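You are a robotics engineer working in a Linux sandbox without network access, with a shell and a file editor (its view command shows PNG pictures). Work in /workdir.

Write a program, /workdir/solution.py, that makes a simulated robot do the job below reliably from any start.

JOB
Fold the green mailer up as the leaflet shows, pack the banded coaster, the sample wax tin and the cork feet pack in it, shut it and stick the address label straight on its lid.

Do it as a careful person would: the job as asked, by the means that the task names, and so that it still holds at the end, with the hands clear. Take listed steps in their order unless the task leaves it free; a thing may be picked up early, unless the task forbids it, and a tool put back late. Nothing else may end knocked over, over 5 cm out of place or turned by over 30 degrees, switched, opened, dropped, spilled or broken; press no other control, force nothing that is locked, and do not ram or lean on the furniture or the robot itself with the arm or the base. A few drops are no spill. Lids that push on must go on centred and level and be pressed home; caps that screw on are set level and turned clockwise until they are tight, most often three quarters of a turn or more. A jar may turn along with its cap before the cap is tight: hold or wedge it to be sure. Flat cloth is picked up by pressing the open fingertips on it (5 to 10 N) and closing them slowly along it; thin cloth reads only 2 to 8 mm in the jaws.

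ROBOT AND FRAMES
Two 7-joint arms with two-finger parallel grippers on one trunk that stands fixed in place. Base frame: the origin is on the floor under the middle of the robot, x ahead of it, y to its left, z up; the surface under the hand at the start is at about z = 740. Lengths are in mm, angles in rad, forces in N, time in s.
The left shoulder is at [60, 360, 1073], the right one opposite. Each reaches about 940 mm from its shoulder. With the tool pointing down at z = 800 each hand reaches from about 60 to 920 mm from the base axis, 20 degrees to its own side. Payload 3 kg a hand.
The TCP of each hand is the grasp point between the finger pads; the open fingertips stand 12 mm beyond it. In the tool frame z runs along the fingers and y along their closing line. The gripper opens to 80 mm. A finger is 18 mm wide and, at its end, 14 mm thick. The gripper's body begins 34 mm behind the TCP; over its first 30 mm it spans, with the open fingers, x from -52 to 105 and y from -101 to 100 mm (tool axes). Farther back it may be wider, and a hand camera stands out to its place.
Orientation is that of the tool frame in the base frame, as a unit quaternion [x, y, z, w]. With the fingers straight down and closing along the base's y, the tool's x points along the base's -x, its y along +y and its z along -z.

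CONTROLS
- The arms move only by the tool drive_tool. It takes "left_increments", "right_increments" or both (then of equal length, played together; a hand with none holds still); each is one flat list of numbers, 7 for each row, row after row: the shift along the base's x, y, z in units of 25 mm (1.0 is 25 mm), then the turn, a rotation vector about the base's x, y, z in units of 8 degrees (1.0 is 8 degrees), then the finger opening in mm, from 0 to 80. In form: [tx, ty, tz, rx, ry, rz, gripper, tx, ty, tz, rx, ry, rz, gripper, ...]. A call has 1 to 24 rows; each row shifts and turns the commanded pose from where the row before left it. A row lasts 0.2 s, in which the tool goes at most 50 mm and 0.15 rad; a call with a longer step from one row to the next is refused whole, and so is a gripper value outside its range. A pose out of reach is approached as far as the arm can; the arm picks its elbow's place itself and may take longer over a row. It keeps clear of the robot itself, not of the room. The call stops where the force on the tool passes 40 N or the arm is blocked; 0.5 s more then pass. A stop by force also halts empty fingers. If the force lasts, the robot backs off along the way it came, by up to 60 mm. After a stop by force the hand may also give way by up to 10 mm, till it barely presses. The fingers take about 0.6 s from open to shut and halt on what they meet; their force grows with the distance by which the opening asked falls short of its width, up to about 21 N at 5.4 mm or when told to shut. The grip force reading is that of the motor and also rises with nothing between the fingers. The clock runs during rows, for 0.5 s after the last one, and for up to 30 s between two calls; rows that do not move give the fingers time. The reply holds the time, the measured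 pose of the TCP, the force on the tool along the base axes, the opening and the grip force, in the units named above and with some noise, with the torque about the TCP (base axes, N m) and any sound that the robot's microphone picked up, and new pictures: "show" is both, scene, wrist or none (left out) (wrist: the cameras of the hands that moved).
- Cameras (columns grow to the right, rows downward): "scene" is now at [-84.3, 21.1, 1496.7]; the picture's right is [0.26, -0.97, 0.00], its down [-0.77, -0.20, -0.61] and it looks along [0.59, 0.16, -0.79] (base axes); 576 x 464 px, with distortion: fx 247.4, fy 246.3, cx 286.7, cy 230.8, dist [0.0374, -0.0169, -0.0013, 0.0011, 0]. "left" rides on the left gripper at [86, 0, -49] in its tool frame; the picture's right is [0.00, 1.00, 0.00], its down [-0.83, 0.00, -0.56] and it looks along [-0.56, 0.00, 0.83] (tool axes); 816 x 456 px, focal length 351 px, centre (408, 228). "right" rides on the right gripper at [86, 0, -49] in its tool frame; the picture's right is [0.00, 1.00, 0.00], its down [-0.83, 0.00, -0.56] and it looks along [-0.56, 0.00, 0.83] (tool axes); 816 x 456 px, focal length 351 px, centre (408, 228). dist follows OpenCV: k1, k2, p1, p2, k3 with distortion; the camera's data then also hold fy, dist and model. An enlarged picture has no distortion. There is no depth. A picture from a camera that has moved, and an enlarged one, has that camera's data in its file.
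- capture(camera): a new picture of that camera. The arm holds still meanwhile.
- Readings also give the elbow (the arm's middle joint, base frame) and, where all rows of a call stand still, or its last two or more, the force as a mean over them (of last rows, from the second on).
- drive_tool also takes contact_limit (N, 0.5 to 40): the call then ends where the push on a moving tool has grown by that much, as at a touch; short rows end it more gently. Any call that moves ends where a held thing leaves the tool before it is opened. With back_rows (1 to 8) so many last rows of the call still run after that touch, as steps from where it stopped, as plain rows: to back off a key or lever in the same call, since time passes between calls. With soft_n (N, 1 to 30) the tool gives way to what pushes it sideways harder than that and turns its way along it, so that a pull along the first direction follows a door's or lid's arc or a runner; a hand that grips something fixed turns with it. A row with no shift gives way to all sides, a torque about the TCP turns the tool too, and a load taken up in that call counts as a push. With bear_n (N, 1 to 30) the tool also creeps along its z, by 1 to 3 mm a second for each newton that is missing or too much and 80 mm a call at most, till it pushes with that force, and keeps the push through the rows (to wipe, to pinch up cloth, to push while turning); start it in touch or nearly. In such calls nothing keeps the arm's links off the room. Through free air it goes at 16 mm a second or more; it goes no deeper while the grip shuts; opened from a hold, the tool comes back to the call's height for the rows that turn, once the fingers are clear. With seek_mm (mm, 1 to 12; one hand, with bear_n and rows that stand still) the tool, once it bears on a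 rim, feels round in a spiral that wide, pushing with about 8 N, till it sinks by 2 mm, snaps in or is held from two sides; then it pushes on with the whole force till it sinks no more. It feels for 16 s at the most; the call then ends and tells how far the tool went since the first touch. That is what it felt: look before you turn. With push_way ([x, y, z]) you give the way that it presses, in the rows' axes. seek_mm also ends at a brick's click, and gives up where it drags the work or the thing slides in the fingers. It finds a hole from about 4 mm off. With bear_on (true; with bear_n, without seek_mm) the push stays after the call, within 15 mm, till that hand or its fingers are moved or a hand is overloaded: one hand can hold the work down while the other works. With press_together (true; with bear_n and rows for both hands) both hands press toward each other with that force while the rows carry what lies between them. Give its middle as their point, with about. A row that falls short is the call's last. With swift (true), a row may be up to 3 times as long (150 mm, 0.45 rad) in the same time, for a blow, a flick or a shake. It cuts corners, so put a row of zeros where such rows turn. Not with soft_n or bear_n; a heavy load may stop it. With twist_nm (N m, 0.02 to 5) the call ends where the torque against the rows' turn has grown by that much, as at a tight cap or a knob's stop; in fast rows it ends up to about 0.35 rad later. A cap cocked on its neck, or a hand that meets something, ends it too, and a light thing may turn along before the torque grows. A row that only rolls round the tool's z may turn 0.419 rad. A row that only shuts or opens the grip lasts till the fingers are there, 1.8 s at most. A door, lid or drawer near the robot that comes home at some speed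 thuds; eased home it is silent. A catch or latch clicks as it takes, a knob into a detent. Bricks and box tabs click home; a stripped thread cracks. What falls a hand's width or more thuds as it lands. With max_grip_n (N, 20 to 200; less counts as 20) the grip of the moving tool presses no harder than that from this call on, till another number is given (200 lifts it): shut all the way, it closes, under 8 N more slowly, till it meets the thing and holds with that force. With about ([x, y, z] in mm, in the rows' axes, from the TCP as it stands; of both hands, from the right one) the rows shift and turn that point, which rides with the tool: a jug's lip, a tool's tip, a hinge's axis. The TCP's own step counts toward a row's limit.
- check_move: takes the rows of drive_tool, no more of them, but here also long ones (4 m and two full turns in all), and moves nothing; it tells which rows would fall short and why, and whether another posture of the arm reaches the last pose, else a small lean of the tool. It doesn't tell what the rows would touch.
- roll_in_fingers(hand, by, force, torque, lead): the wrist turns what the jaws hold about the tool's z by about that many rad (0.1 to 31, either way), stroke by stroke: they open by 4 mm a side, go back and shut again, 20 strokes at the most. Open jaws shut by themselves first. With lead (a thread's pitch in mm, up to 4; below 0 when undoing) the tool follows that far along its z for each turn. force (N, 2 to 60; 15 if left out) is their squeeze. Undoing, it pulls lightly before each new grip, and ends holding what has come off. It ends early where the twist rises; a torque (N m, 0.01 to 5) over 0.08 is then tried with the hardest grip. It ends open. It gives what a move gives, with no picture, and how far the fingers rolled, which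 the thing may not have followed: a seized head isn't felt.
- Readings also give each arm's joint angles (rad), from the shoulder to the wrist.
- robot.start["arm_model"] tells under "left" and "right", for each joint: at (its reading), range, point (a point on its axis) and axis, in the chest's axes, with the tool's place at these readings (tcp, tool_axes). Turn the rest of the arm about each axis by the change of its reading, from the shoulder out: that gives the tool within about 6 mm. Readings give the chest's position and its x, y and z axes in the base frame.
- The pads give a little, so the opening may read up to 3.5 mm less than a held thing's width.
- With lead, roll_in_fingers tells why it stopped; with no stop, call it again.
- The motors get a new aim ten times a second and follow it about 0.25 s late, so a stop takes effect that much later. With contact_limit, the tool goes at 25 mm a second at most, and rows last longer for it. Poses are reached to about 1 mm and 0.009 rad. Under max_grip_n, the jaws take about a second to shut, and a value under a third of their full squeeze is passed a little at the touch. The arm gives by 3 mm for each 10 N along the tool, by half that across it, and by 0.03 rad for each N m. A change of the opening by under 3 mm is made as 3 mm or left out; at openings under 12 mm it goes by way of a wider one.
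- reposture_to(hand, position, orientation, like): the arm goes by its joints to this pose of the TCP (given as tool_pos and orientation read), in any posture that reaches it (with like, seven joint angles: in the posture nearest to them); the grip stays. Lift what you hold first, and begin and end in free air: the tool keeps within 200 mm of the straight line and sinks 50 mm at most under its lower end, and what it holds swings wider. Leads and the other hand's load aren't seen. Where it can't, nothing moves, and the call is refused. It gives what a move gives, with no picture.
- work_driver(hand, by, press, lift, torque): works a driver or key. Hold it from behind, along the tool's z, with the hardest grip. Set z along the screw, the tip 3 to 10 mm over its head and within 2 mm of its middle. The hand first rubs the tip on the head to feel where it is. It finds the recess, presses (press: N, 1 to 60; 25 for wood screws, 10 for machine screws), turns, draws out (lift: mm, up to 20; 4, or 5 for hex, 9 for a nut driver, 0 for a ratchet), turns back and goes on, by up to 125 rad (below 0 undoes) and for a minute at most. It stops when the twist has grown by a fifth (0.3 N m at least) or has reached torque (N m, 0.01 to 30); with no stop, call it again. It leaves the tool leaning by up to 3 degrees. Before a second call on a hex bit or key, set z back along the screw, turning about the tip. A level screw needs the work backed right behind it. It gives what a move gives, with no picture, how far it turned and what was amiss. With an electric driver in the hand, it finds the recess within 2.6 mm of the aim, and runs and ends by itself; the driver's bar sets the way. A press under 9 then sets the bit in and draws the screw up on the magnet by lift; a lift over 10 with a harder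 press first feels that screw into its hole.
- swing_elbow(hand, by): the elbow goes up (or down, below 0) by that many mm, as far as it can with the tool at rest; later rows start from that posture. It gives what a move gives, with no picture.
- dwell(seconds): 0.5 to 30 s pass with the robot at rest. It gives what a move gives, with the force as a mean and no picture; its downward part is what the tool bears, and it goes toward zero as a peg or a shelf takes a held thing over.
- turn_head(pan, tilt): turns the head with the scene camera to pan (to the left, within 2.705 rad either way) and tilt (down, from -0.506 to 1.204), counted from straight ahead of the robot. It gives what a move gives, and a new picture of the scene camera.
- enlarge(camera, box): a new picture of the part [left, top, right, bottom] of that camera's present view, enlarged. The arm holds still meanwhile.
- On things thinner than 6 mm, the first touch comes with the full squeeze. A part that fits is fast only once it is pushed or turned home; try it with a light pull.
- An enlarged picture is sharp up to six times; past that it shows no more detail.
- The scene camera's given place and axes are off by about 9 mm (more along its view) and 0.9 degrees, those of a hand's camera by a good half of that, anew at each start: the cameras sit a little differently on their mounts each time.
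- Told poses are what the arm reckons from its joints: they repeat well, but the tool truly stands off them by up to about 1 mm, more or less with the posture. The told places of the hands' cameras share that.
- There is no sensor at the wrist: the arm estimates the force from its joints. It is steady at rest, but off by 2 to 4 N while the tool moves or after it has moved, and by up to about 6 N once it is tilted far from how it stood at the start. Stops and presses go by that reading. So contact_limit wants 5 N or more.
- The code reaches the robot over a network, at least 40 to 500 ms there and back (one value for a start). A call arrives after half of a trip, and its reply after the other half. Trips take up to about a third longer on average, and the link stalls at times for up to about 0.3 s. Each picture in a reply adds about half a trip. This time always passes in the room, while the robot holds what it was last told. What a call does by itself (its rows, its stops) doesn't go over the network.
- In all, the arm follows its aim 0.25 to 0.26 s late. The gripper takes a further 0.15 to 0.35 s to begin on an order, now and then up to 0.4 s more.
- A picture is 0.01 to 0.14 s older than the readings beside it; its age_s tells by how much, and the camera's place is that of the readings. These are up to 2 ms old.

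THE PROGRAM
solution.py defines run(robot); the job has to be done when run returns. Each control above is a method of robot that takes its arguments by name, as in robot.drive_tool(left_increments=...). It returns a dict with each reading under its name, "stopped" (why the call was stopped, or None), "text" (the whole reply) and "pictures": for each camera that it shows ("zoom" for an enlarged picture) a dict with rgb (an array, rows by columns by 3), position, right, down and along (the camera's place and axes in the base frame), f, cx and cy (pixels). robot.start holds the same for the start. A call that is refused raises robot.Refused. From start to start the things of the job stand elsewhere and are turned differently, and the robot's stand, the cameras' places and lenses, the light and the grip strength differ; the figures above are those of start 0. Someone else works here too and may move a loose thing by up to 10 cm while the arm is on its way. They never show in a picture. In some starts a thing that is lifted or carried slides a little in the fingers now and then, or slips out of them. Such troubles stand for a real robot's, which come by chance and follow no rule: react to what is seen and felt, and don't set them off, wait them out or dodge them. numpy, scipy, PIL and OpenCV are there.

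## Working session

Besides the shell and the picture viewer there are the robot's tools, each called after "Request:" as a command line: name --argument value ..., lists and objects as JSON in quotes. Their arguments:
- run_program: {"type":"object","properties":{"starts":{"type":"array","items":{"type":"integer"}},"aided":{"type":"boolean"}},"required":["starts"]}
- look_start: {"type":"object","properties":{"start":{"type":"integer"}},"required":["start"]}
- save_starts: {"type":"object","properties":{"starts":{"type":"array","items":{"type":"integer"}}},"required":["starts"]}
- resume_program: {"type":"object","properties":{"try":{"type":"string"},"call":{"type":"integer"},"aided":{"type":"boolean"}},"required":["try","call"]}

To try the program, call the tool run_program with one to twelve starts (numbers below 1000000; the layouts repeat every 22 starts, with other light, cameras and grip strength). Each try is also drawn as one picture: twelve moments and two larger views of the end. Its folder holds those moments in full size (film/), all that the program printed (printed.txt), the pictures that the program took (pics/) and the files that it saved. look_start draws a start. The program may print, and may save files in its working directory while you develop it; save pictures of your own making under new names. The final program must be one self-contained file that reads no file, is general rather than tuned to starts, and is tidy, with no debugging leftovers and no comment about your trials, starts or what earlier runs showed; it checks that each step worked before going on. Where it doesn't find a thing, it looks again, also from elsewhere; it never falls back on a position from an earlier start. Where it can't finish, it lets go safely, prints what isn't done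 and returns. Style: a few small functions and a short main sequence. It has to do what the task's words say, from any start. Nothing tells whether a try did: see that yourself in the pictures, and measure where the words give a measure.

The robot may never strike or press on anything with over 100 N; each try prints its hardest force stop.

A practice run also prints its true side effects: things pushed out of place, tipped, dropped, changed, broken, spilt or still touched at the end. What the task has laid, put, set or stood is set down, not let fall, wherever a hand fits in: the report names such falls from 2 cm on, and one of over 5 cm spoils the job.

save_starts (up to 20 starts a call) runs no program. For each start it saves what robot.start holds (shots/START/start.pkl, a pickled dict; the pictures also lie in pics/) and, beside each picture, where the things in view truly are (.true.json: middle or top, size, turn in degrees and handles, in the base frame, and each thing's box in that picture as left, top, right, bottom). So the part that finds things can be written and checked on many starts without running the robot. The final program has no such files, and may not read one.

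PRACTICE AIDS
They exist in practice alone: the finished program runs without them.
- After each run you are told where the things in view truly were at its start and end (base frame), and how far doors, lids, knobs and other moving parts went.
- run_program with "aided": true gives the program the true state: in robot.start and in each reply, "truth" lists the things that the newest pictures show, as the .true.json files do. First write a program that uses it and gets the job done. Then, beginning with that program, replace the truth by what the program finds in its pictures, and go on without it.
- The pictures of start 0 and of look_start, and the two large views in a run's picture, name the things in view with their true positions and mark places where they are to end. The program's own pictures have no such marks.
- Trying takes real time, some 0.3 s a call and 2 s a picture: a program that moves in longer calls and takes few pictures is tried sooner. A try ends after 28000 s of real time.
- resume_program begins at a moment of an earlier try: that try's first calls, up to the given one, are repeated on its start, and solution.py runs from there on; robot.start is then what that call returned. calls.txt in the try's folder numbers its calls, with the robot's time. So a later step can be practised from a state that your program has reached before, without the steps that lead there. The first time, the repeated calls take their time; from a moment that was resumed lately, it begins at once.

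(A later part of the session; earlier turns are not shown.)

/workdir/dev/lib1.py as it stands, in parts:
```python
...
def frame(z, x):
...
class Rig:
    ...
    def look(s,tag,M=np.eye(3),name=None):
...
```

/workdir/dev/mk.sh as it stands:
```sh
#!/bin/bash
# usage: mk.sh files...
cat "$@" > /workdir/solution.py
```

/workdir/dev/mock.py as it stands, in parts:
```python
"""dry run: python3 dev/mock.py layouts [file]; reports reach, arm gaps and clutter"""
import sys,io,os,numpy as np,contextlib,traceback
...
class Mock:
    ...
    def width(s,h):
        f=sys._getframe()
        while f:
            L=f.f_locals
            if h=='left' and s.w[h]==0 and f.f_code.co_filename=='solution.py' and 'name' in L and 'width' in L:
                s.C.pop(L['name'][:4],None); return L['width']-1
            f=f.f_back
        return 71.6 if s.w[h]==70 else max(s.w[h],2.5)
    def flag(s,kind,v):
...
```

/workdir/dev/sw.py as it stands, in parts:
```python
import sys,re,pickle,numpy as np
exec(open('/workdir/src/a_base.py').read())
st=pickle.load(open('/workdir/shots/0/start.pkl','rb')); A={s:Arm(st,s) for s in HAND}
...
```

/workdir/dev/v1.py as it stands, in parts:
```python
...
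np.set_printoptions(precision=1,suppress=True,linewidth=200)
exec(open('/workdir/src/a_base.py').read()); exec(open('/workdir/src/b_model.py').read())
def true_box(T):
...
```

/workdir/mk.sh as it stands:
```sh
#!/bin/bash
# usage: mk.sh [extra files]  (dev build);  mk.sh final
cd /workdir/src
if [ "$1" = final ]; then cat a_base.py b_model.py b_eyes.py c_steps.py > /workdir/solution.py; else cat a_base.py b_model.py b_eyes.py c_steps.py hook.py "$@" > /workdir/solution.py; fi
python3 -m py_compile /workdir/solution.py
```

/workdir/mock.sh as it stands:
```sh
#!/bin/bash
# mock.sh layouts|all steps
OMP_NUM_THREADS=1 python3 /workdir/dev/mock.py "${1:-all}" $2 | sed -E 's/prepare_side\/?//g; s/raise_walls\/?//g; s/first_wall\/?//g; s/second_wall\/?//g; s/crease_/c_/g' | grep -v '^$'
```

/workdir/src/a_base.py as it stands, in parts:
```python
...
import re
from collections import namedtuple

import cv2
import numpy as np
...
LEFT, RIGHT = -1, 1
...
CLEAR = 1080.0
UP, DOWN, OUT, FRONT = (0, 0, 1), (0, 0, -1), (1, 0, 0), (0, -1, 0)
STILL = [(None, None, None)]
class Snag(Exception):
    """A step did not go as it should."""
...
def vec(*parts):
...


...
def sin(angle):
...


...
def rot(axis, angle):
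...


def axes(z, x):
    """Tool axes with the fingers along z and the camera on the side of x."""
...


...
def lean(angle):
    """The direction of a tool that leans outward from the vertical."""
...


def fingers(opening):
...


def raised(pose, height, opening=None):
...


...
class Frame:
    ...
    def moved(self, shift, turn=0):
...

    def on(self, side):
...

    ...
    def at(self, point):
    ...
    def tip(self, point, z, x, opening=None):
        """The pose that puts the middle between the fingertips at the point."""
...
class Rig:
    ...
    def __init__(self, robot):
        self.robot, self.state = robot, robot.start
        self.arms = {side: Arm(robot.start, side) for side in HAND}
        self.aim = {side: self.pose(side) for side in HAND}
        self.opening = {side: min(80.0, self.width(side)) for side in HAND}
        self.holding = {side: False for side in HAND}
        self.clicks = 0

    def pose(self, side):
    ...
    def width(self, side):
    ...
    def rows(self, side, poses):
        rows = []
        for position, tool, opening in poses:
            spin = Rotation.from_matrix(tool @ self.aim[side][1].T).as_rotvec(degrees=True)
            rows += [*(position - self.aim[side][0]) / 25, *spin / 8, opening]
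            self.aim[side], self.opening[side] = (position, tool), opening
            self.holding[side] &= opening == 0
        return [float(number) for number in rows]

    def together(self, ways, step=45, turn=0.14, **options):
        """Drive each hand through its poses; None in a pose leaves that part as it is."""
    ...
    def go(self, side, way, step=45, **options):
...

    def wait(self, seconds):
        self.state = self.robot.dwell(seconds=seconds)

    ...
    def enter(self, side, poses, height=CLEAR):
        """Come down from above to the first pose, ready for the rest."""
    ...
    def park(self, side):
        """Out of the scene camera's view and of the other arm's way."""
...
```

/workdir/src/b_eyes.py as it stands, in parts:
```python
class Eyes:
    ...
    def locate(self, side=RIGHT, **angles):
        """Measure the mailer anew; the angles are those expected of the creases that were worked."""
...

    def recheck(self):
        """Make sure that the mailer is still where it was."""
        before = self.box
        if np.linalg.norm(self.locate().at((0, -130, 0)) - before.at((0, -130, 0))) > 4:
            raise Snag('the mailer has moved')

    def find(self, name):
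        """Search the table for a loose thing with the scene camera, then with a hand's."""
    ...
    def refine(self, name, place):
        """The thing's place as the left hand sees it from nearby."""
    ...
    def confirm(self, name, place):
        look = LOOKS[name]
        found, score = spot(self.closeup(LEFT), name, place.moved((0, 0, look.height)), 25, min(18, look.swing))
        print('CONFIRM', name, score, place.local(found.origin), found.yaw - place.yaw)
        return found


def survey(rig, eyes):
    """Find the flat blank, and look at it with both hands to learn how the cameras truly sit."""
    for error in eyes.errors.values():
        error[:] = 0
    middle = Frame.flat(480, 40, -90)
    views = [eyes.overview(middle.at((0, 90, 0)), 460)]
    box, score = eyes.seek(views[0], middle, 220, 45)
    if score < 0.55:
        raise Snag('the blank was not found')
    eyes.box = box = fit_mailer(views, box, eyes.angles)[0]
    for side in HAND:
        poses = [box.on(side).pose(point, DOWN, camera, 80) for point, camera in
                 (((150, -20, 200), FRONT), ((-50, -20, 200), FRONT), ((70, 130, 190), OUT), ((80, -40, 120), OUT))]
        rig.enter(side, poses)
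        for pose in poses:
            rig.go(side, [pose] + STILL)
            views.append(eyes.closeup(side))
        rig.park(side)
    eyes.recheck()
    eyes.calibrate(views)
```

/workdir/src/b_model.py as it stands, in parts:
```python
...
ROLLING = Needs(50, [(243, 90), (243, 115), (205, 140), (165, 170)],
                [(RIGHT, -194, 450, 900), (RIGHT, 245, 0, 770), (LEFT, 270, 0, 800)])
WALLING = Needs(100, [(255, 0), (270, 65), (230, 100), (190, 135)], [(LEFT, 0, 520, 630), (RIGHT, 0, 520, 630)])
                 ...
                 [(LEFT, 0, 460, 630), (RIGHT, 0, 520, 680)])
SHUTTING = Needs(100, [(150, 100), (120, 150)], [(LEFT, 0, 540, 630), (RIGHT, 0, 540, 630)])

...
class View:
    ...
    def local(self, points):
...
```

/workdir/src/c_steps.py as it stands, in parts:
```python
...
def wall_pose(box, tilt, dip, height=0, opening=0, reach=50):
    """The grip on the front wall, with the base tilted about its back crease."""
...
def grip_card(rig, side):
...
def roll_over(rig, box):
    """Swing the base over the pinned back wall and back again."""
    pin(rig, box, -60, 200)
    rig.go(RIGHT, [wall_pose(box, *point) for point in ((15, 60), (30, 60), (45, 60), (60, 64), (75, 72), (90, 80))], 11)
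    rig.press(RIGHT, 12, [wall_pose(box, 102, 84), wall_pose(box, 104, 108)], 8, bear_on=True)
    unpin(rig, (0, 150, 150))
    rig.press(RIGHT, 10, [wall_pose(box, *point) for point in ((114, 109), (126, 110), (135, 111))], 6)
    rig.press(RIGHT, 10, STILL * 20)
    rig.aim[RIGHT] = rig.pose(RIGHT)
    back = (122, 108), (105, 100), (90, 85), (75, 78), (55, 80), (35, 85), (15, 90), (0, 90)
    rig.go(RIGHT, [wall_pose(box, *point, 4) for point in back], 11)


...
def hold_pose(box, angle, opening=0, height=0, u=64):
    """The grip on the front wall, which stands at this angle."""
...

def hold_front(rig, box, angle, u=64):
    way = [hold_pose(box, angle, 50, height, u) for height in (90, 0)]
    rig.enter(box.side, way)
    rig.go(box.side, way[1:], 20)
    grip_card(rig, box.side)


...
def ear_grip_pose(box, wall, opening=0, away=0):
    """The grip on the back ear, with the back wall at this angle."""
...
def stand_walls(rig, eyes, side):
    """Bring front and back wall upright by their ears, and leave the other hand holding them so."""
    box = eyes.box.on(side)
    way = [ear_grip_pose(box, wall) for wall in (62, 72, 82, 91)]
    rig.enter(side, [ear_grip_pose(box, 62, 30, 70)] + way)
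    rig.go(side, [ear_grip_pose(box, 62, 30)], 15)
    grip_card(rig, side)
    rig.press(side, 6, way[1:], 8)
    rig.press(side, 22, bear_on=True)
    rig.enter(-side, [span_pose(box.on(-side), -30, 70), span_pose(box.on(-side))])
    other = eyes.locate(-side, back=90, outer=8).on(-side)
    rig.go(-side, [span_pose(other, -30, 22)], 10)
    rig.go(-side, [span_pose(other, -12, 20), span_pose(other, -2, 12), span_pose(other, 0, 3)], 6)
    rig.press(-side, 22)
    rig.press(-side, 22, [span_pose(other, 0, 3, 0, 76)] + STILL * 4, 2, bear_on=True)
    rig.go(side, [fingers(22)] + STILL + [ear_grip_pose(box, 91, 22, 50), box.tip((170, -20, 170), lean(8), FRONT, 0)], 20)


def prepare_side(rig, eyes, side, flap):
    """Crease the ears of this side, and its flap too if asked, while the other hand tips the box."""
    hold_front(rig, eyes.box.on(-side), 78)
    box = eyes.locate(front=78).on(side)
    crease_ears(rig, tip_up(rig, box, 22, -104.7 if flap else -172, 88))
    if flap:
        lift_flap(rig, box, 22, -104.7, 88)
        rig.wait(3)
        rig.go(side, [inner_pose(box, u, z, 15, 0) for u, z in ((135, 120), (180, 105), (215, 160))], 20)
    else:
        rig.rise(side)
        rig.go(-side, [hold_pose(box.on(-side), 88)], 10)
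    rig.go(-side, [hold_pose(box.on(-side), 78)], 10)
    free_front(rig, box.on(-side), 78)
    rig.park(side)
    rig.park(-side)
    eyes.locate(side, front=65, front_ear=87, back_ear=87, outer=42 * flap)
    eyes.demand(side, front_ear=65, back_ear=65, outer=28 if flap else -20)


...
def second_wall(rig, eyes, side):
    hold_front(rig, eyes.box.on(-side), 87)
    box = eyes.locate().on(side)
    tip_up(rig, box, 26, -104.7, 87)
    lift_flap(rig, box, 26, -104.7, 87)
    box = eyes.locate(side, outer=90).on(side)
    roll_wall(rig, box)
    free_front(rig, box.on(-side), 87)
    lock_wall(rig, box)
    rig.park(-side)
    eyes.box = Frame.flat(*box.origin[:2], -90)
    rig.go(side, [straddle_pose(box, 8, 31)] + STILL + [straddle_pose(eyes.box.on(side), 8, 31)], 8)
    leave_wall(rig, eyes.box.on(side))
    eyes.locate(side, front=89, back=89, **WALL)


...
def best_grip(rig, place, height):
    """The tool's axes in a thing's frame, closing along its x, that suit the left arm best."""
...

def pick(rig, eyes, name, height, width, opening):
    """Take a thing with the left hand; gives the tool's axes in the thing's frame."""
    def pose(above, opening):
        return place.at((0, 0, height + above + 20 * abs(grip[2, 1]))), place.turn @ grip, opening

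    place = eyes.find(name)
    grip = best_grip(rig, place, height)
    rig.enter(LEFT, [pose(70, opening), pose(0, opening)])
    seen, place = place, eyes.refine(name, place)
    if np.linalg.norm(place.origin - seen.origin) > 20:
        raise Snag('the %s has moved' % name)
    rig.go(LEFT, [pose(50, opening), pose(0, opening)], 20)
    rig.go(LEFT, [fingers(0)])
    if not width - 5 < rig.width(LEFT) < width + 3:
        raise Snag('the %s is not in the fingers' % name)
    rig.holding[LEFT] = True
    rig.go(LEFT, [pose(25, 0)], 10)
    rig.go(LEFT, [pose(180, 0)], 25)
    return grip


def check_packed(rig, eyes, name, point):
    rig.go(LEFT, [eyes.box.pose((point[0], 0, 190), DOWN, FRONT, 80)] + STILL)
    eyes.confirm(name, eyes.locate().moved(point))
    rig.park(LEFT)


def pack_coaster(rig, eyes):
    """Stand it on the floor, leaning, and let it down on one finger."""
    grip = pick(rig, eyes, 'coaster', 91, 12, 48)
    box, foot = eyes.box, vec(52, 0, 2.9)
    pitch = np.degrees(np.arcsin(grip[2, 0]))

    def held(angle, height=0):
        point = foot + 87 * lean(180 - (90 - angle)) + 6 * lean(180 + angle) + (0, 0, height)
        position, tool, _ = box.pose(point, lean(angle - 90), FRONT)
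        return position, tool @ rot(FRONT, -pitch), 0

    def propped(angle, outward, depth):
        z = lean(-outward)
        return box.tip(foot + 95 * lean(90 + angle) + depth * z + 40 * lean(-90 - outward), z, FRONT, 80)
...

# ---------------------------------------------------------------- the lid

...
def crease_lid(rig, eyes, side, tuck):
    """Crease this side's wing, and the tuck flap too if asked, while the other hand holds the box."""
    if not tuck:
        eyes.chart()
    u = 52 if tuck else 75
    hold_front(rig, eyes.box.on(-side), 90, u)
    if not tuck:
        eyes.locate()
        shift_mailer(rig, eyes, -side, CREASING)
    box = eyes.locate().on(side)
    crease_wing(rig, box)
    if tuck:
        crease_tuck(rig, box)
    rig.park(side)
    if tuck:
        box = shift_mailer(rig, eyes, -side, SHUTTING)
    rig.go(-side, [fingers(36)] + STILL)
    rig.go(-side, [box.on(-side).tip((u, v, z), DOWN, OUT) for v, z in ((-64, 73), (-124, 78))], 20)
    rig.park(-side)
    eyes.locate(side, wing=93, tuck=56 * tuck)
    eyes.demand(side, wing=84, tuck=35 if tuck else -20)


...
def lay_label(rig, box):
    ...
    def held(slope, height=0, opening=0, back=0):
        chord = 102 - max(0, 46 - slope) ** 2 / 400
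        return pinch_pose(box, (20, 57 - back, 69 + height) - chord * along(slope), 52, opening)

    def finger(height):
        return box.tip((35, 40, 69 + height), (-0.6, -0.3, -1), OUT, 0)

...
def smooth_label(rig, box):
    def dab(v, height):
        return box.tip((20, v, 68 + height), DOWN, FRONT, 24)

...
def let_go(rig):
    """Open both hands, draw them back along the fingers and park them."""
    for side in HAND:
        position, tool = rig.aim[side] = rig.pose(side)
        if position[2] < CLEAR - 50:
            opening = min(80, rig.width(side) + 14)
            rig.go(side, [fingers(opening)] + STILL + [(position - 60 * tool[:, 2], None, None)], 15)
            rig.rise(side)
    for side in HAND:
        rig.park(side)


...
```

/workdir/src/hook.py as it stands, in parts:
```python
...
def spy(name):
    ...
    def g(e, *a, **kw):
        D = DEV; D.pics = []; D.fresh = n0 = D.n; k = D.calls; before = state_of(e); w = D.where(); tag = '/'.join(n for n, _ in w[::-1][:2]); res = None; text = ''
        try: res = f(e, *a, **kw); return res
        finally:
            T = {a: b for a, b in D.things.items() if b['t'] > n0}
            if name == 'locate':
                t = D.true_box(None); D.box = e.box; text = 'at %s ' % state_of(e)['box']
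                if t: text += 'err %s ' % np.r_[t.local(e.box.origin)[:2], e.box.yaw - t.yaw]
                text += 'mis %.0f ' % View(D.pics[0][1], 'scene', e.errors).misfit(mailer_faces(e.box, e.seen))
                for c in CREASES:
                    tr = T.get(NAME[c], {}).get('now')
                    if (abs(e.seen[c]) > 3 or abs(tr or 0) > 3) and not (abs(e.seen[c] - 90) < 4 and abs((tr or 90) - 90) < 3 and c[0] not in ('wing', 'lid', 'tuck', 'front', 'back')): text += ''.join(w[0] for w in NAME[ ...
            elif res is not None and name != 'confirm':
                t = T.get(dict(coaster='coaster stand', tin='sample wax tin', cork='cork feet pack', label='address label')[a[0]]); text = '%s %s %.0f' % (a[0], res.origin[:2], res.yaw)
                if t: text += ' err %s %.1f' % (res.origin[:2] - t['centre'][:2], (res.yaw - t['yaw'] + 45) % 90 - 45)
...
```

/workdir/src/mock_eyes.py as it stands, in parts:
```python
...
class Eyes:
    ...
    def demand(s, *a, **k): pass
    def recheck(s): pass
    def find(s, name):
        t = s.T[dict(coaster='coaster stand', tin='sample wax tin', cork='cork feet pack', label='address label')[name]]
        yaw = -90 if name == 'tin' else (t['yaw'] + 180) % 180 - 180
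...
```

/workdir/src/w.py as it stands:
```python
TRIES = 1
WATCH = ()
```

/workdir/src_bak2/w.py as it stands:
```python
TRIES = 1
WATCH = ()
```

View /workdir/runs/129_start22/z01.png

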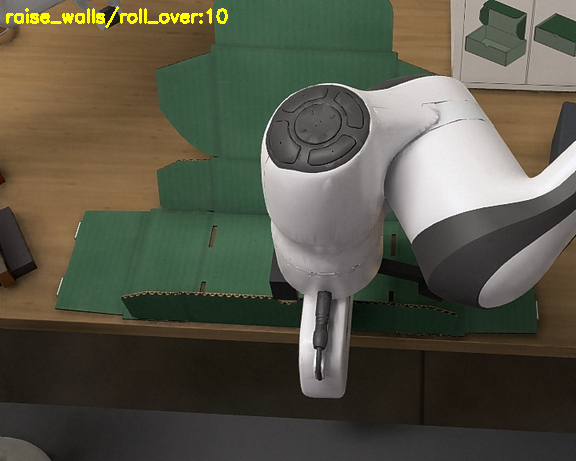

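```bash
cd /workdir; python3 - <<'E'
s=open('src/c_steps.py').read()
s=s.replace("[wall_pose(box, *point, 4) for point in back]","[wall_pose(box, tilt, dip, 4 if tilt > 20 else 11) for tilt, dip in back]")
# hover checks
s=s.replace('''def hold_front(rig, box, angle, u=64):
    way = [hold_pose(box, angle, 50, height, u) for height in (90, 0)]
    rig.enter(box.side, way)
    rig.go(box.side, way[1:], 20)
    grip_card(rig, box.side)
''','''def hold_front(rig, eyes, side, angle, u=64):
    way = [hold_pose(eyes.box.on(side), angle, 50, height, u) for height in (70, 0)]
    rig.enter(side, way)
    eyes.recheck()
    rig.go(side, way[1:], 20)
    grip_card(rig, side)
''')
s=s.replace("hold_front(rig, eyes.box.on(-side), 78)","hold_front(rig, eyes, -side, 78)").replace("hold_front(rig, eyes.box.on(-side), 87)","hold_front(rig, eyes, -side, 87)").replace("hold_front(rig, eyes.box.on(-side), 90, u)","hold_front(rig, eyes, -side, 90, u)")
s=s.replace("    rig.go(side, [ear_grip_pose(box, 62, 30)], 15)\n","    eyes.recheck()\n    rig.go(side, [ear_grip_pose(box, 62, 30)], 15)\n")
# label in the middle
s=s.replace("(20, 57 - back, 69 + height)","(0, 57 - back, 69 + height)").replace("box.tip((35, 40, 69 + height)","box.tip((15, 40, 69 + height)").replace("box.tip((20, v, 68 + height)","box.tip((0, v, 68 + height)")
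a=s.index('def pick'); b=s.index('# ---------------------------------------------------------------- the lid')
s=s[:a]+'''def pick(rig, eyes, name, height, width, opening):
    """Take a thing with the left hand; gives the tool's axes in the thing's frame."""
    def pose(above, opening):
        return place.at((0, 0, height + above + 20 * abs(grip[2, 1]))), place.turn @ grip, opening

    place = eyes.find(name)
    grip = best_grip(rig, place, height)
    rig.enter(LEFT, [pose(70, opening), pose(0, opening)])
    seen, place = place, eyes.refine(name, place)
    if np.linalg.norm(place.origin - seen.origin) > 20:
        raise Snag('the %s has moved' % name)
    rig.go(LEFT, [pose(50, opening), pose(0, opening)], 20)
    rig.go(LEFT, [fingers(0)])
    if not width - 5 < rig.width(LEFT) < width + 3:
        raise Snag('the %s is not in the fingers' % name)
    rig.holding[LEFT], rig.source = True, pose(0, 0)
    rig.go(LEFT, [pose(25, 0)], 10)
    rig.go(LEFT, [pose(180, 0)], 25)
    return grip


def over_mailer(rig, eyes, poses, height=CLEAR):
    """Bring what the left hand holds to the first of poses(box), wherever the mailer is by then."""
    for _ in range(3):
        box = eyes.box
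        rig.enter(LEFT, poses(box), height)
        if eyes.stayed():
            break
    if rig.width(LEFT) < 6:
        raise Snag('the load has slipped out of the fingers')
    return eyes.box


def check_packed(rig, eyes, name, point):
    rig.go(LEFT, [eyes.box.pose((point[0], 0, 190), DOWN, FRONT, 80)] + STILL)
    eyes.confirm(name, eyes.locate().moved(point))
    rig.park(LEFT)


def pack_coaster(rig, eyes):
    """Stand it on the floor, leaning, and let it down on one finger."""
    grip, foot = pick(rig, eyes, 'coaster', 91, 12, 48), vec(52, 0, 2.9)

    def held(box, angle, height=0):
        point = foot + 87 * lean(90 + angle) + 6 * lean(180 + angle) + (0, 0, height)
        position, tool, _ = box.pose(point, lean(angle - 90), FRONT)
        return position, tool @ rot(FRONT, -np.degrees(np.arcsin(grip[2, 0]))), 0

    def propped(box):
        stages = (42, 18, 16), (36, 10, 16), (30, 4, 16), (24, 0, 15), (18, 0, 7)
        return [box.tip(foot + 95 * lean(90 + angle) + depth * lean(-outward) + 40 * lean(-90 - outward),
                        lean(-outward), FRONT, 80) for angle, outward, depth in stages]

    box = over_mailer(rig, eyes, lambda box: [held(box, 80, 150), held(box, 66)] + propped(box), CLEAR + 60)
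    lower = propped(box)
    away = lower[-1][0] - 10 * box.axes[:, 0], *lower[-1][1:]
    rig.go(LEFT, [held(box, 70, 40), held(box, 66, 14)], 15)
    rig.go(LEFT, [held(box, 66)], 4)
    rig.go(LEFT, [fingers(opening) for opening in (18, 26, 34, 42, 50, 58, 66, 74, 80)])
    rig.go(LEFT, lower + [away], 3)
    rig.go(LEFT, [raised(away, 150)], 20)
    check_packed(rig, eyes, 'lying coaster', (28, 0, 3))


def pack_flat(rig, eyes, name, width, point, outward):
    def held(box, height, opening=0):
        z = lean(outward)
        position, tool, _ = box.pose(point + vec(0, 0, height + 2 + width / 2 * sin(abs(outward))) - 17 * z, z, FRONT)
        return position, tool @ rot(FRONT, -np.degrees(np.arcsin(grip[2, 0]))), opening

    grip = pick(rig, eyes, name, 17, width, width + 18)
    box = over_mailer(rig, eyes, lambda box: [held(box, 130), held(box, 0)])
    rig.go(LEFT, [held(box, 24)], 20)
    rig.go(LEFT, [held(box, 0)], 6)
    rig.go(LEFT, [fingers(width + 10)] + STILL + [held(box, 150, width + 10)], 20)
    check_packed(rig, eyes, name, point)


'''+s[b:]
s=s.replace('''    """Open both hands, draw them back along the fingers and park them."""
''','''    """Put back what is carried, open both hands, draw them back along the fingers and park them."""
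    if rig.source and rig.holding[LEFT] and rig.width(LEFT) > 6:
        rig.enter(LEFT, [raised(rig.source, 40)])
        rig.feel(LEFT, [rig.source])
    rig.source = None
''')
open('src/c_steps.py','w').write(s)

s=open('src/a_base.py').read()
s=s.replace("        self.clicks = 0\n","        self.clicks, self.source = 0, None\n")
s=s.replace("            self.holding[side] &= opening == 0\n","            self.holding[side] &= opening == 0\n            if side == LEFT and opening:\n                self.source = None\n")
s=s.replace('''    def wait(self''','''    def feel(self, side, way):
        """Drive slowly, and only until the hand touches something."""
        with suppress(Snag):
            self.go(side, way, 5, contact_limit=8)

    def wait(self''').replace("from collections import namedtuple\n","from collections import namedtuple\nfrom contextlib import suppress\n")
open('src/a_base.py','w').write(s)

s=open('src/b_eyes.py').read()
s=s.replace('''    def recheck(self):
        """Make sure that the mailer is still where it was."""
        before = self.box
        if np.linalg.norm(self.locate().at((0, -130, 0)) - before.at((0, -130, 0))) > 4:
            raise Snag('the mailer has moved')
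''','''    def stayed(self):
        """Whether the mailer is still where it was."""
        before, corners = self.box, vec((-100, -64, 0), (100, 64, 0))
        return np.linalg.norm(self.locate().at(corners) - before.at(corners), axis=1).max() < 6

    def recheck(self):
        if not self.stayed():
            raise Snag('the mailer has moved')
''')
s=s.replace('''        print('CONFIRM', name, score, place.local(found.origin), found.yaw - place.yaw)
        return found
''','''        if score < look.least - 0.1:
            raise Snag('the %s is not where it should be' % name)
        return found, score
''').replace("place.moved((0, 0, look.height)), 25, min(18","place.moved((0, 0, look.height)), 32, min(18")
open('src/b_eyes.py','w').write(s)
s=open('src/hook.py').read()
s=s.replace("            elif res is not None and name != 'confirm':","            elif res is not None and name == 'confirm': text = '%s %.2f %s %.1f' % (a[0], res[1], a[1].local(res[0].origin), res[0].yaw - a[1].yaw)\n            elif res is not None:")
open('src/hook.py','w').write(s)
s=open('src/mock_eyes.py').read()
s=s.replace("    def recheck(s): pass\n","    def recheck(s): pass\n    def stayed(s): return True\n")
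open('src/mock_eyes.py','w').write(s)
s=open('src/b_model.py').read()
s=s.replace("(LEFT, 270, 0, 800)])","(LEFT, 270, 0, 800), (LEFT, 0, 420, 900)])").replace("[(LEFT, 0, 540, 630), (RIGHT, 0, 540, 630)]","[(LEFT, 0, 560, 650), (RIGHT, 0, 530, 630)]")
open('src/b_model.py','w').write(s)
E
cat > src/t.py <<'E'
WATCH = ('shift_mailer',)
TRIES = 2
E
./mk.sh w.py t.py; ./mock.sh 0,4,5,10 | cut -c1-900
```

```text
L0 (417,160,-96) (467,120,-99) 3.hold_front:2> l:r 284; 3.c_ears:16> r:leaf/body 4; 3.c_ears:17> r:leaf/body 3; 3.free_front:2> l:r 282; 3.:15> l:r 283; 4.stand_walls:10> l:r 291; 6.pack_coaster/pick:7> l:r 296; 6.pack_coaster/pick:11> l:r 294; 6.pack_coaster/pick:16> l:r 294; 6.pack_coaster/pick:17> l:r 296
                            ~~~~~~~~~^^^
  File "solution.py", line 1495, in run
    r = s.r; M = s.box.turn if s.box else np.eye(3); out = ''
                           ^^^^^^^^^^^^^^^^^^^
  File "solution.py", line 1215, in pack_coaster
    box = over_mailer(rig, eyes, lambda box: [held(box, 80, 150), held(box, 66)] + propped(box), CLEAR + 60)
  File "solution.py", line 1191, in over_mailer
    raise Snag('the load has slipped out of the fingers')
Snag: the load has slipped out of the fingers
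L4 (377,72,-90) (427,2,-93) 6.pack_coaster/pick:7> l:r 289; 6.pack_coaster/pick:11> l:r 288; 6.pack_coaster/pick:16> l:r 289; 6.pack_coaster/pick:17> l:r 289; 6.pack_coaster/over_mailer:4> l:sink -163
                            ~~~~~~~~~^^^
  File "solution.py", line 1495, in run
    r = s.r; M = s.box.turn if s.box else np.eye(3); out = ''
                           ^^^^^^^^^^^^^^^^^^^
  File "solution.py", line 1215, in pack_coaster
    box = over_mailer(rig, eyes, lambda box: [held(box, 80, 150), held(box, 66)] + propped(box), CLEAR + 60)
  File "solution.py", line 1191, in over_mailer
    raise Snag('the load has slipped out of the fingers')
Snag: the load has slipped out of the fingers
L5 (447,-47,-93) (497,-97,-81) 1.overbend_front:5> r:r 293; 1.:13> r:r 299
                            ~~~~~~~~~^^^
  File "solution.py", line 1495, in run
    r = s.r; M = s.box.turn if s.box else np.eye(3); out = ''
                           ^^^^^^^^^^^^^^^^^^^
  File "solution.py", line 1215, in pack_coaster
    box = over_mailer(rig, eyes, lambda box: [held(box, 80, 150), held(box, 66)] + propped(box), CLEAR + 60)
  File "solution.py", line 1191, in over_mailer
    raise Snag('the load has slipped out of the fingers')
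Snag: the load has slipped out of the fingers
L10 (496,-18,-93) (556,-28,-90) 
                            ~~~~~~~~~^^^
  File "solution.py", line 1495, in run
    r = s.r; M = s.box.turn if s.box else np.eye(3); out = ''
                           ^^^^^^^^^^^^^^^^^^^
  File "solution.py", line 1215, in pack_coaster
    box = over_mailer(rig, eyes, lambda box: [held(box, 80, 150), held(box, 66)] + propped(box), CLEAR + 60)
  File "solution.py", line 1191, in over_mailer
    raise Snag('the load has slipped out of the fingers')
Snag: the load has slipped out of the fingers
```

```bash
cd /workdir; python3 - <<'E'
s=open('dev/mock.py').read()
s=s.replace("            f=f.f_back\n        return 71.6","            if h=='left' and f.f_code.co_name=='over_mailer': return 11\n            f=f.f_back\n        return 71.6")
open('dev/mock.py','w').write(s)
E
./mock.sh 0,5 1,6,7,8,9,10,11,12 | cut -c1-900; ./mk.sh w.py t.py
```

```text
L0 (417,160,-96) (467,120,-99) (432,150,-99) (487,110,-96) 6.pack_coaster/pick:7> l:r 296; 6.pack_coaster/pick:11> l:r 294; 6.pack_coaster/pick:16> l:r 294; 6.pack_coaster/pick:17> l:r 296; 10.c_lid/c_wing:5> r:leaf/body 9; 12.label/lay_label:14> l:r 279
L5 (447,-47,-93) (497,-97,-81) (492,-67,-90) (497,-57,-90) 1.overbend_front:5> r:r 293; 1.:13> r:r 299; 12.label/take_label:6> l:swing -351, l:sink -166; 12.label/take_label:7> l:sing 0.10; 12.label/take_label:9> l:sing 0.11
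```

Request:
run_program --starts '[44,45,48,49,51,54]' --aided true

```text
start 44: the program ran to its end; ended at 807 s after 441 calls; force stops 0; side effects: none; picture: runs/130_start44/film.png
truly, at the start (base frame, mm): green mailer middle [469.0, 180.0, 741.0], turned -64.0 degrees; banded coaster middle [320.0, 432.0, 791.0], turned -90.0 degrees; green mailer inside top [473.0, 182.0, 743.0], turned -64.0 degrees; sample wax tin middle [639.0, 539.0, 748.0], turned -21.0 degrees; cork feet pack middle [426.0, 489.0, 748.0], turned -139.0 degrees; address label middle [408.0, -210.0, 815.0], turned -100.0 degrees; green mailer right inner wall middle [562.0, -9.0, 741.0], turned to 0.0 degrees (shut 90.0, open 0.0); green mailer right back ear middle [612.0, 107.0, 741.0], turned to 0.0 degrees (shut 90.0, open 0.0); green mailer left inner wall middle [376.0, 368.0, 741.0], turned to 0.0 degrees (shut 90.0, open 0.0); coaster stand middle [320.0, 432.0, 748.0], turned -54.0 degrees; green mailer left wall top middle [392.0, 336.0, 741.0], turned to 0.0 degrees (shut 90.0, open 0.0); green mailer right wall top middle [546.0, 24.0, 741.0], turned to 0.0 degrees (shut 90.0, open 0.0); green mailer left outer wall middle [408.0, 303.0, 741.0], turned to 0.0 degrees (shut 90.0, open 0.0); green mailer right outer wall middle [530.0, 57.0, 741.0], turned to 0.0 degrees (shut 90.0, open 0.0); green mailer right lid wing middle [695.0, 161.0, 741.0], turned to 0.0 degrees (shut 90.0, open 0.0); green mailer left back ear middle [498.0, 338.0, 741.0], turned to 0.0 degrees (shut 90.0, open 0.0)
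truly, at the end (base frame, mm): green mailer middle [435.0, -8.0, 741.0], turned -96.0 degrees; banded coaster middle [433.0, -50.0, 749.0], turned -96.0 degrees; sample wax tin middle [434.0, -34.0, 763.0], turned -43.0 degrees; address label middle [437.0, -9.0, 808.0], turned -96.0 degrees; coaster stand middle [320.0, 432.0, 748.0], turned -54.0 degrees
truly, parts that move: green mailer right inner wall turns from 90 (shut) to 0 (open) degrees: 0 at the start, 0 to 107.9 on the way, 89.7 at the end; green mailer right back ear turns from 90 (shut) to 0 (open) degrees: 0 at the start, 0 to 153.5 on the way, 89 at the end; green mailer left inner wall turns from 90 (shut) to 0 (open) degrees: 0 at the start, 0 to 105.1 on the way, 89.1 at the end; green mailer left wall top turns from 90 (shut) to 0 (open) degrees: 0 at the start, 0 to 98.5 on the way, 90.3 at the end; green mailer right wall top turns from 90 (shut) to 0 (open) degrees: 0 at the start, 0 to 97.3 on the way, 89.7 at the end; green mailer left outer wall turns from 90 (shut) to 0 (open) degrees: 0 at the start, -0.2 to 90.4 on the way, 89.6 at the end; green mailer right outer wall turns from 90 (shut) to 0 (open) degrees: 0 at the start, -0.3 to 90.4 on the way, 89.6 at the end; green mailer right lid wing turns from 90 (shut) to 0 (open) degrees: 0 at the start, -1.4 to 153.8 on the way, 89.7 at the end

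start 45: the program ran to its end; ended at 909 s after 478 calls; force stops 0; side effects: none; picture: runs/130_start45/film.png
truly, at the start (base frame, mm): green mailer middle [410.0, 85.0, 741.0], turned -99.0 degrees; banded coaster middle [322.0, 318.0, 791.0], turned -90.0 degrees; green mailer inside top [414.0, 84.0, 743.0], turned -99.0 degrees; sample wax tin middle [341.0, 425.0, 748.0], turned -175.0 degrees; cork feet pack middle [503.0, 432.0, 748.0], turned 126.0 degrees; address label middle [426.0, -325.0, 815.0], turned -77.0 degrees; green mailer lid middle [601.0, 55.0, 741.0], turned to -0.0 degrees (shut 90.0, open 0.0); green mailer tuck flap middle [693.0, 40.0, 741.0], turned to -0.0 degrees (shut 90.0, open 0.0); green mailer right lid wing middle [584.0, -61.0, 741.0], turned to 0.0 degrees (shut 90.0, open 0.0); green mailer back wall middle [507.0, 70.0, 741.0], turned to -0.0 degrees (shut 90.0, open 0.0); green mailer left inner wall middle [443.0, 292.0, 741.0], turned to 0.0 degrees (shut 90.0, open 0.0); green mailer left lid wing middle [620.0, 170.0, 741.0], turned to 0.0 degrees (shut 90.0, open 0.0); green mailer right back ear middle [485.0, -57.0, 741.0], turned to 0.0 degrees (shut 90.0, open 0.0); coaster stand middle [322.0, 318.0, 748.0], turned -80.0 degrees; green mailer left wall top middle [437.0, 257.0, 741.0], turned to 0.0 degrees (shut 90.0, open 0.0); green mailer left outer wall middle [432.0, 220.0, 741.0], turned to 0.0 degrees (shut 90.0, open 0.0)
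truly, at the end (base frame, mm): green mailer middle [528.0, 61.0, 741.0], turned -89.0 degrees; banded coaster middle [529.0, 24.0, 749.0], turned -88.0 degrees; sample wax tin middle [530.0, 32.0, 763.0], turned -172.0 degrees; address label middle [528.0, 60.0, 808.0], turned -89.0 degrees; small gauge middle [457.0, 748.0, 768.0], turned -90.0 degrees; label feeder middle [451.0, -319.0, 777.0], turned -77.0 degrees; coaster stand middle [322.0, 318.0, 748.0], turned -80.0 degrees
truly, parts that move: green mailer lid turns from 90 (shut) to 0 (open) degrees: -0 at the start, -8.6 to 91.5 on the way, 91.5 at the end; green mailer tuck flap turns from 90 (shut) to 0 (open) degrees: -0 at the start, -0 to 118 on the way, 88.1 at the end; green mailer right lid wing turns from 90 (shut) to 0 (open) degrees: 0 at the start, -1.5 to 155.4 on the way, 90.7 at the end; green mailer back wall turns from 90 (shut) to 0 (open) degrees: -0 at the start, -0 to 136.8 on the way, 90.6 at the end; green mailer left inner wall turns from 90 (shut) to 0 (open) degrees: 0 at the start, 0 to 105.7 on the way, 90 at the end; green mailer left lid wing turns from 90 (shut) to 0 (open) degrees: 0 at the start, -0.8 to 160.4 on the way, 93.6 at the end; green mailer right back ear turns from 90 (shut) to 0 (open) degrees: 0 at the start, 0 to 155.3 on the way, 89.9 at the end; green mailer left wall top turns from 90 (shut) to 0 (open) degrees: 0 at the start, 0 to 98.4 on the way, 89.4 at the end

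start 48: the program ran to its end; ended at 815 s after 427 calls; force stops 0; side effects: none; picture: runs/130_start48/film.png
truly, at the start (base frame, mm): green mailer middle [387.0, 52.0, 741.0], turned -81.0 degrees; banded coaster middle [392.0, 387.0, 791.0], turned -90.0 degrees; green mailer inside top [391.0, 52.0, 743.0], turned -81.0 degrees; sample wax tin middle [553.0, 413.0, 748.0], turned 11.0 degrees; cork feet pack middle [515.0, 297.0, 748.0], turned 0.0 degrees; address label middle [443.0, -344.0, 815.0], turned -120.0 degrees; mailer leaflet middle [673.0, -351.0, 873.0], turned -88.0 degrees; green mailer right lid wing middle [598.0, -33.0, 741.0], turned to 0.0 degrees (shut 90.0, open 0.0); coaster stand middle [392.0, 387.0, 748.0], turned -64.0 degrees; green mailer right back ear middle [503.0, -60.0, 741.0], turned to 0.0 degrees (shut 90.0, open 0.0); green mailer left inner wall middle [354.0, 259.0, 741.0], turned to 0.0 degrees (shut 90.0, open 0.0); green mailer tuck flap middle [669.0, 97.0, 741.0], turned to -0.0 degrees (shut 90.0, open 0.0); green mailer lid middle [578.0, 83.0, 741.0], turned to -0.0 degrees (shut 90.0, open 0.0); green mailer left back ear middle [462.0, 194.0, 741.0], turned to 0.0 degrees (shut 90.0, open 0.0); green mailer left wall top middle [359.0, 223.0, 741.0], turned to 0.0 degrees (shut 90.0, open 0.0); green mailer left lid wing middle [560.0, 198.0, 741.0], turned to 0.0 degrees (shut 90.0, open 0.0)
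truly, at the end (base frame, mm): green mailer middle [507.0, 18.0, 741.0], turned -90.0 degrees; banded coaster middle [505.0, -20.0, 749.0], turned -91.0 degrees; sample wax tin middle [508.0, -10.0, 763.0], turned 11.0 degrees; address label middle [506.0, 18.0, 808.0], turned -90.0 degrees; small gauge middle [457.0, 748.0, 768.0], turned -90.0 degrees; coaster stand middle [392.0, 387.0, 748.0], turned -64.0 degrees; label feeder middle [466.0, -357.0, 777.0], turned -120.0 degrees
truly, parts that move: green mailer right lid wing turns from 90 (shut) to 0 (open) degrees: 0 at the start, -1.4 to 156.1 on the way, 91.1 at the end; green mailer right back ear turns from 90 (shut) to 0 (open) degrees: 0 at the start, 0 to 155.5 on the way, 89.6 at the end; green mailer left inner wall turns from 90 (shut) to 0 (open) degrees: 0 at the start, 0 to 106.5 on the way, 89.5 at the end; green mailer tuck flap turns from 90 (shut) to 0 (open) degrees: -0 at the start, -0.5 to 111.5 on the way, 88.1 at the end; green mailer lid turns from 90 (shut) to 0 (open) degrees: -0 at the start, -9.4 to 91.5 on the way, 91.5 at the end; green mailer left back ear turns from 90 (shut) to 0 (open) degrees: 0 at the start, 0 to 154 on the way, 89.6 at the end; green mailer left wall top turns from 90 (shut) to 0 (open) degrees: 0 at the start, 0 to 98.3 on the way, 89.9 at the end; green mailer left lid wing turns from 90 (shut) to 0 (open) degrees: 0 at the start, -1.1 to 161.2 on the way, 95 at the end

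start 49: the program ran to its end; ended at 776 s after 433 calls; force stops 0; side effects: none; picture: runs/130_start49/film.png
truly, at the start (base frame, mm): green mailer middle [527.0, -107.0, 741.0], turned -69.0 degrees; banded coaster middle [553.0, 321.0, 791.0], turned -90.0 degrees; green mailer inside top [531.0, -106.0, 743.0], turned -69.0 degrees; sample wax tin middle [553.0, 146.0, 748.0], turned 117.0 degrees; cork feet pack middle [635.0, 195.0, 748.0], turned -90.0 degrees; address label middle [499.0, -471.0, 815.0], turned -102.0 degrees; green mailer right front ear middle [485.0, -262.0, 741.0], turned to -0.0 degrees (shut 90.0, open 0.0); green mailer right wall top middle [591.0, -269.0, 741.0], turned to 0.0 degrees (shut 90.0, open 0.0); green mailer right inner wall middle [604.0, -303.0, 741.0], turned to 0.0 degrees (shut 90.0, open 0.0); green mailer right outer wall middle [578.0, -235.0, 741.0], turned to 0.0 degrees (shut 90.0, open 0.0); green mailer left lid wing middle [665.0, 73.0, 741.0], turned to 0.0 degrees (shut 90.0, open 0.0); coaster stand middle [553.0, 321.0, 748.0], turned -91.0 degrees; green mailer left back ear middle [570.0, 48.0, 741.0], turned to 0.0 degrees (shut 90.0, open 0.0); label feeder middle [525.0, -476.0, 777.0], turned -102.0 degrees; green mailer right back ear middle [664.0, -192.0, 741.0], turned to 0.0 degrees (shut 90.0, open 0.0); green mailer left inner wall middle [450.0, 88.0, 741.0], turned to 0.0 degrees (shut 90.0, open 0.0)
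truly, at the end (base frame, mm): green mailer middle [486.0, -48.0, 741.0], turned -90.0 degrees; banded coaster middle [488.0, -86.0, 749.0], turned -89.0 degrees; sample wax tin middle [488.0, -75.0, 763.0], turned 125.0 degrees; address label middle [488.0, -46.0, 808.0], turned -89.0 degrees; rod pad middle [397.0, 650.0, 759.0], turned -90.0 degrees; label feeder middle [525.0, -477.0, 777.0], turned -101.0 degrees; small gauge middle [557.0, 648.0, 768.0], turned -90.0 degrees; nut board middle [487.0, 708.0, 750.0], turned -90.0 degrees
truly, parts that move: green mailer right front ear turns from 90 (shut) to 0 (open) degrees: -0 at the start, -0 to 149.4 on the way, 89.6 at the end; green mailer right wall top turns from 90 (shut) to 0 (open) degrees: 0 at the start, 0 to 95.6 on the way, 88.5 at the end; green mailer right inner wall turns from 90 (shut) to 0 (open) degrees: 0 at the start, 0 to 108.7 on the way, 90.9 at the end; green mailer right outer wall turns from 90 (shut) to 0 (open) degrees: 0 at the start, -0.7 to 90.1 on the way, 89.6 at the end; green mailer left lid wing turns from 90 (shut) to 0 (open) degrees: 0 at the start, -1 to 158.3 on the way, 92.8 at the end; green mailer left back ear turns from 90 (shut) to 0 (open) degrees: 0 at the start, 0 to 154.2 on the way, 89.6 at the end; green mailer right back ear turns from 90 (shut) to 0 (open) degrees: 0 at the start, 0 to 155.3 on the way, 89.6 at the end; green mailer left inner wall turns from 90 (shut) to 0 (open) degrees: 0 at the start, 0 to 105.2 on the way, 89.6 at the end

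start 51: the program ran to its end; ended at 149 s after 83 calls; force stops 1, the hardest at 40 N; side effects: none; picture: runs/130_start51/film.png
truly, at the start (base frame, mm): green mailer middle [489.0, 59.0, 741.0], turned -64.0 degrees; banded coaster middle [512.0, 380.0, 791.0], turned -90.0 degrees; green mailer inside top [492.0, 61.0, 743.0], turned -64.0 degrees; sample wax tin middle [748.0, 360.0, 748.0], turned -171.0 degrees; cork feet pack middle [472.0, 540.0, 748.0], turned 27.0 degrees; address label middle [499.0, -302.0, 815.0], turned -59.0 degrees; green mailer front wall middle [401.0, 15.0, 741.0], turned to 0.0 degrees (shut 90.0, open 0.0); green mailer right front ear middle [460.0, -99.0, 741.0], turned to -0.0 degrees (shut 90.0, open 0.0); coaster stand middle [512.0, 380.0, 748.0], turned -91.0 degrees; green mailer right outer wall middle [550.0, -64.0, 741.0], turned to 0.0 degrees (shut 90.0, open 0.0); green mailer right wall top middle [566.0, -97.0, 741.0], turned to 0.0 degrees (shut 90.0, open 0.0); green mailer left front ear middle [345.0, 131.0, 741.0], turned to -0.0 degrees (shut 90.0, open 0.0); green mailer right inner wall middle [582.0, -129.0, 741.0], turned to 0.0 degrees (shut 90.0, open 0.0); green mailer back wall middle [576.0, 102.0, 741.0], turned to -0.0 degrees (shut 90.0, open 0.0); label feeder middle [522.0, -289.0, 777.0], turned -59.0 degrees; green mailer right back ear middle [632.0, -14.0, 741.0], turned to 0.0 degrees (shut 90.0, open 0.0)
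truly, at the end (base frame, mm): green mailer middle [491.0, 58.0, 756.0], turned -63.0 degrees; banded coaster middle [512.0, 380.0, 791.0], turned -90.0 degrees; green mailer inside top [494.0, 60.0, 757.0], turned -63.0 degrees; sample wax tin middle [748.0, 360.0, 748.0], turned -171.0 degrees; cork feet pack middle [472.0, 540.0, 748.0], turned 27.0 degrees; address label middle [499.0, -302.0, 815.0], turned -59.0 degrees; rod pad middle [397.0, 800.0, 759.0], turned -90.0 degrees
truly, parts that move: green mailer front wall turns from 90 (shut) to 0 (open) degrees: 0 at the start, 0 to 57.2 on the way, 27 at the end; green mailer right front ear turns from 90 (shut) to 0 (open) degrees: -0 at the start, -0 to -0 on the way, -0 at the end; green mailer right outer wall turns from 90 (shut) to 0 (open) degrees: 0 at the start, 0 to 1.3 on the way, 0.3 at the end; green mailer right wall top turns from 90 (shut) to 0 (open) degrees: 0 at the start, 0 to 0 on the way, -0 at the end; green mailer left front ear turns from 90 (shut) to 0 (open) degrees: -0 at the start, -0.1 to -0 on the way, -0.1 at the end; green mailer right inner wall turns from 90 (shut) to 0 (open) degrees: 0 at the start, 0 to 0 on the way, -0 at the end; green mailer back wall turns from 90 (shut) to 0 (open) degrees: -0 at the start, -0 to 46.2 on the way, 12.8 at the end; green mailer right back ear turns from 90 (shut) to 0 (open) degrees: 0 at the start, 0 to 0.2 on the way, 0.2 at the end

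start 54: the program ran to its end; ended at 766 s after 423 calls; force stops 0; side effects: none; picture: runs/130_start54/film.png
truly, at the start (base frame, mm): green mailer middle [556.0, -48.0, 741.0], turned -72.0 degrees; banded coaster middle [490.0, 275.0, 791.0], turned -90.0 degrees; green mailer inside top [560.0, -47.0, 743.0], turned -72.0 degrees; sample wax tin middle [720.0, 340.0, 748.0], turned 175.0 degrees; cork feet pack middle [725.0, 265.0, 748.0], turned -153.0 degrees; address label middle [527.0, -386.0, 815.0], turned -78.0 degrees; coaster stand middle [490.0, 275.0, 748.0], turned -84.0 degrees; green mailer right front ear middle [504.0, -200.0, 741.0], turned to -0.0 degrees (shut 90.0, open 0.0); green mailer left inner wall middle [492.0, 152.0, 741.0], turned to 0.0 degrees (shut 90.0, open 0.0); label feeder middle [552.0, -380.0, 777.0], turned -78.0 degrees; green mailer right outer wall middle [598.0, -179.0, 741.0], turned to 0.0 degrees (shut 90.0, open 0.0); green mailer left back ear middle [609.0, 104.0, 741.0], turned to 0.0 degrees (shut 90.0, open 0.0); green mailer right wall top middle [609.0, -214.0, 741.0], turned to 0.0 degrees (shut 90.0, open 0.0); green mailer left wall top middle [503.0, 117.0, 741.0], turned to 0.0 degrees (shut 90.0, open 0.0); green mailer right inner wall middle [620.0, -248.0, 741.0], turned to 0.0 degrees (shut 90.0, open 0.0); green mailer left lid wing middle [706.0, 123.0, 741.0], turned to 0.0 degrees (shut 90.0, open 0.0)
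truly, at the end (base frame, mm): green mailer middle [548.0, -7.0, 741.0], turned -90.0 degrees; banded coaster middle [547.0, -39.0, 749.0], turned -92.0 degrees; green mailer inside top [552.0, -7.0, 743.0], turned -90.0 degrees; sample wax tin middle [548.0, -33.0, 763.0], turned -155.0 degrees; address label middle [548.0, -5.0, 808.0], turned -89.0 degrees; rod pad middle [447.0, 700.0, 759.0], turned -90.0 degrees; label feeder middle [552.0, -380.0, 777.0], turned -78.0 degrees
truly, parts that move: green mailer right front ear turns from 90 (shut) to 0 (open) degrees: -0 at the start, -0.1 to 150.4 on the way, 89.6 at the end; green mailer left inner wall turns from 90 (shut) to 0 (open) degrees: 0 at the start, 0 to 106.1 on the way, 89 at the end; green mailer right outer wall turns from 90 (shut) to 0 (open) degrees: 0 at the start, -1.2 to 90.1 on the way, 89.6 at the end; green mailer left back ear turns from 90 (shut) to 0 (open) degrees: 0 at the start, 0 to 154.8 on the way, 89.6 at the end; green mailer right wall top turns from 90 (shut) to 0 (open) degrees: 0 at the start, 0 to 97.2 on the way, 89.1 at the end; green mailer left wall top turns from 90 (shut) to 0 (open) degrees: 0 at the start, 0 to 98.4 on the way, 90.4 at the end; green mailer right inner wall turns from 90 (shut) to 0 (open) degrees: 0 at the start, 0 to 108.9 on the way, 90.3 at the end; green mailer left lid wing turns from 90 (shut) to 0 (open) degrees: 0 at the start, -1.4 to 157.6 on the way, 91.8 at the end
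```

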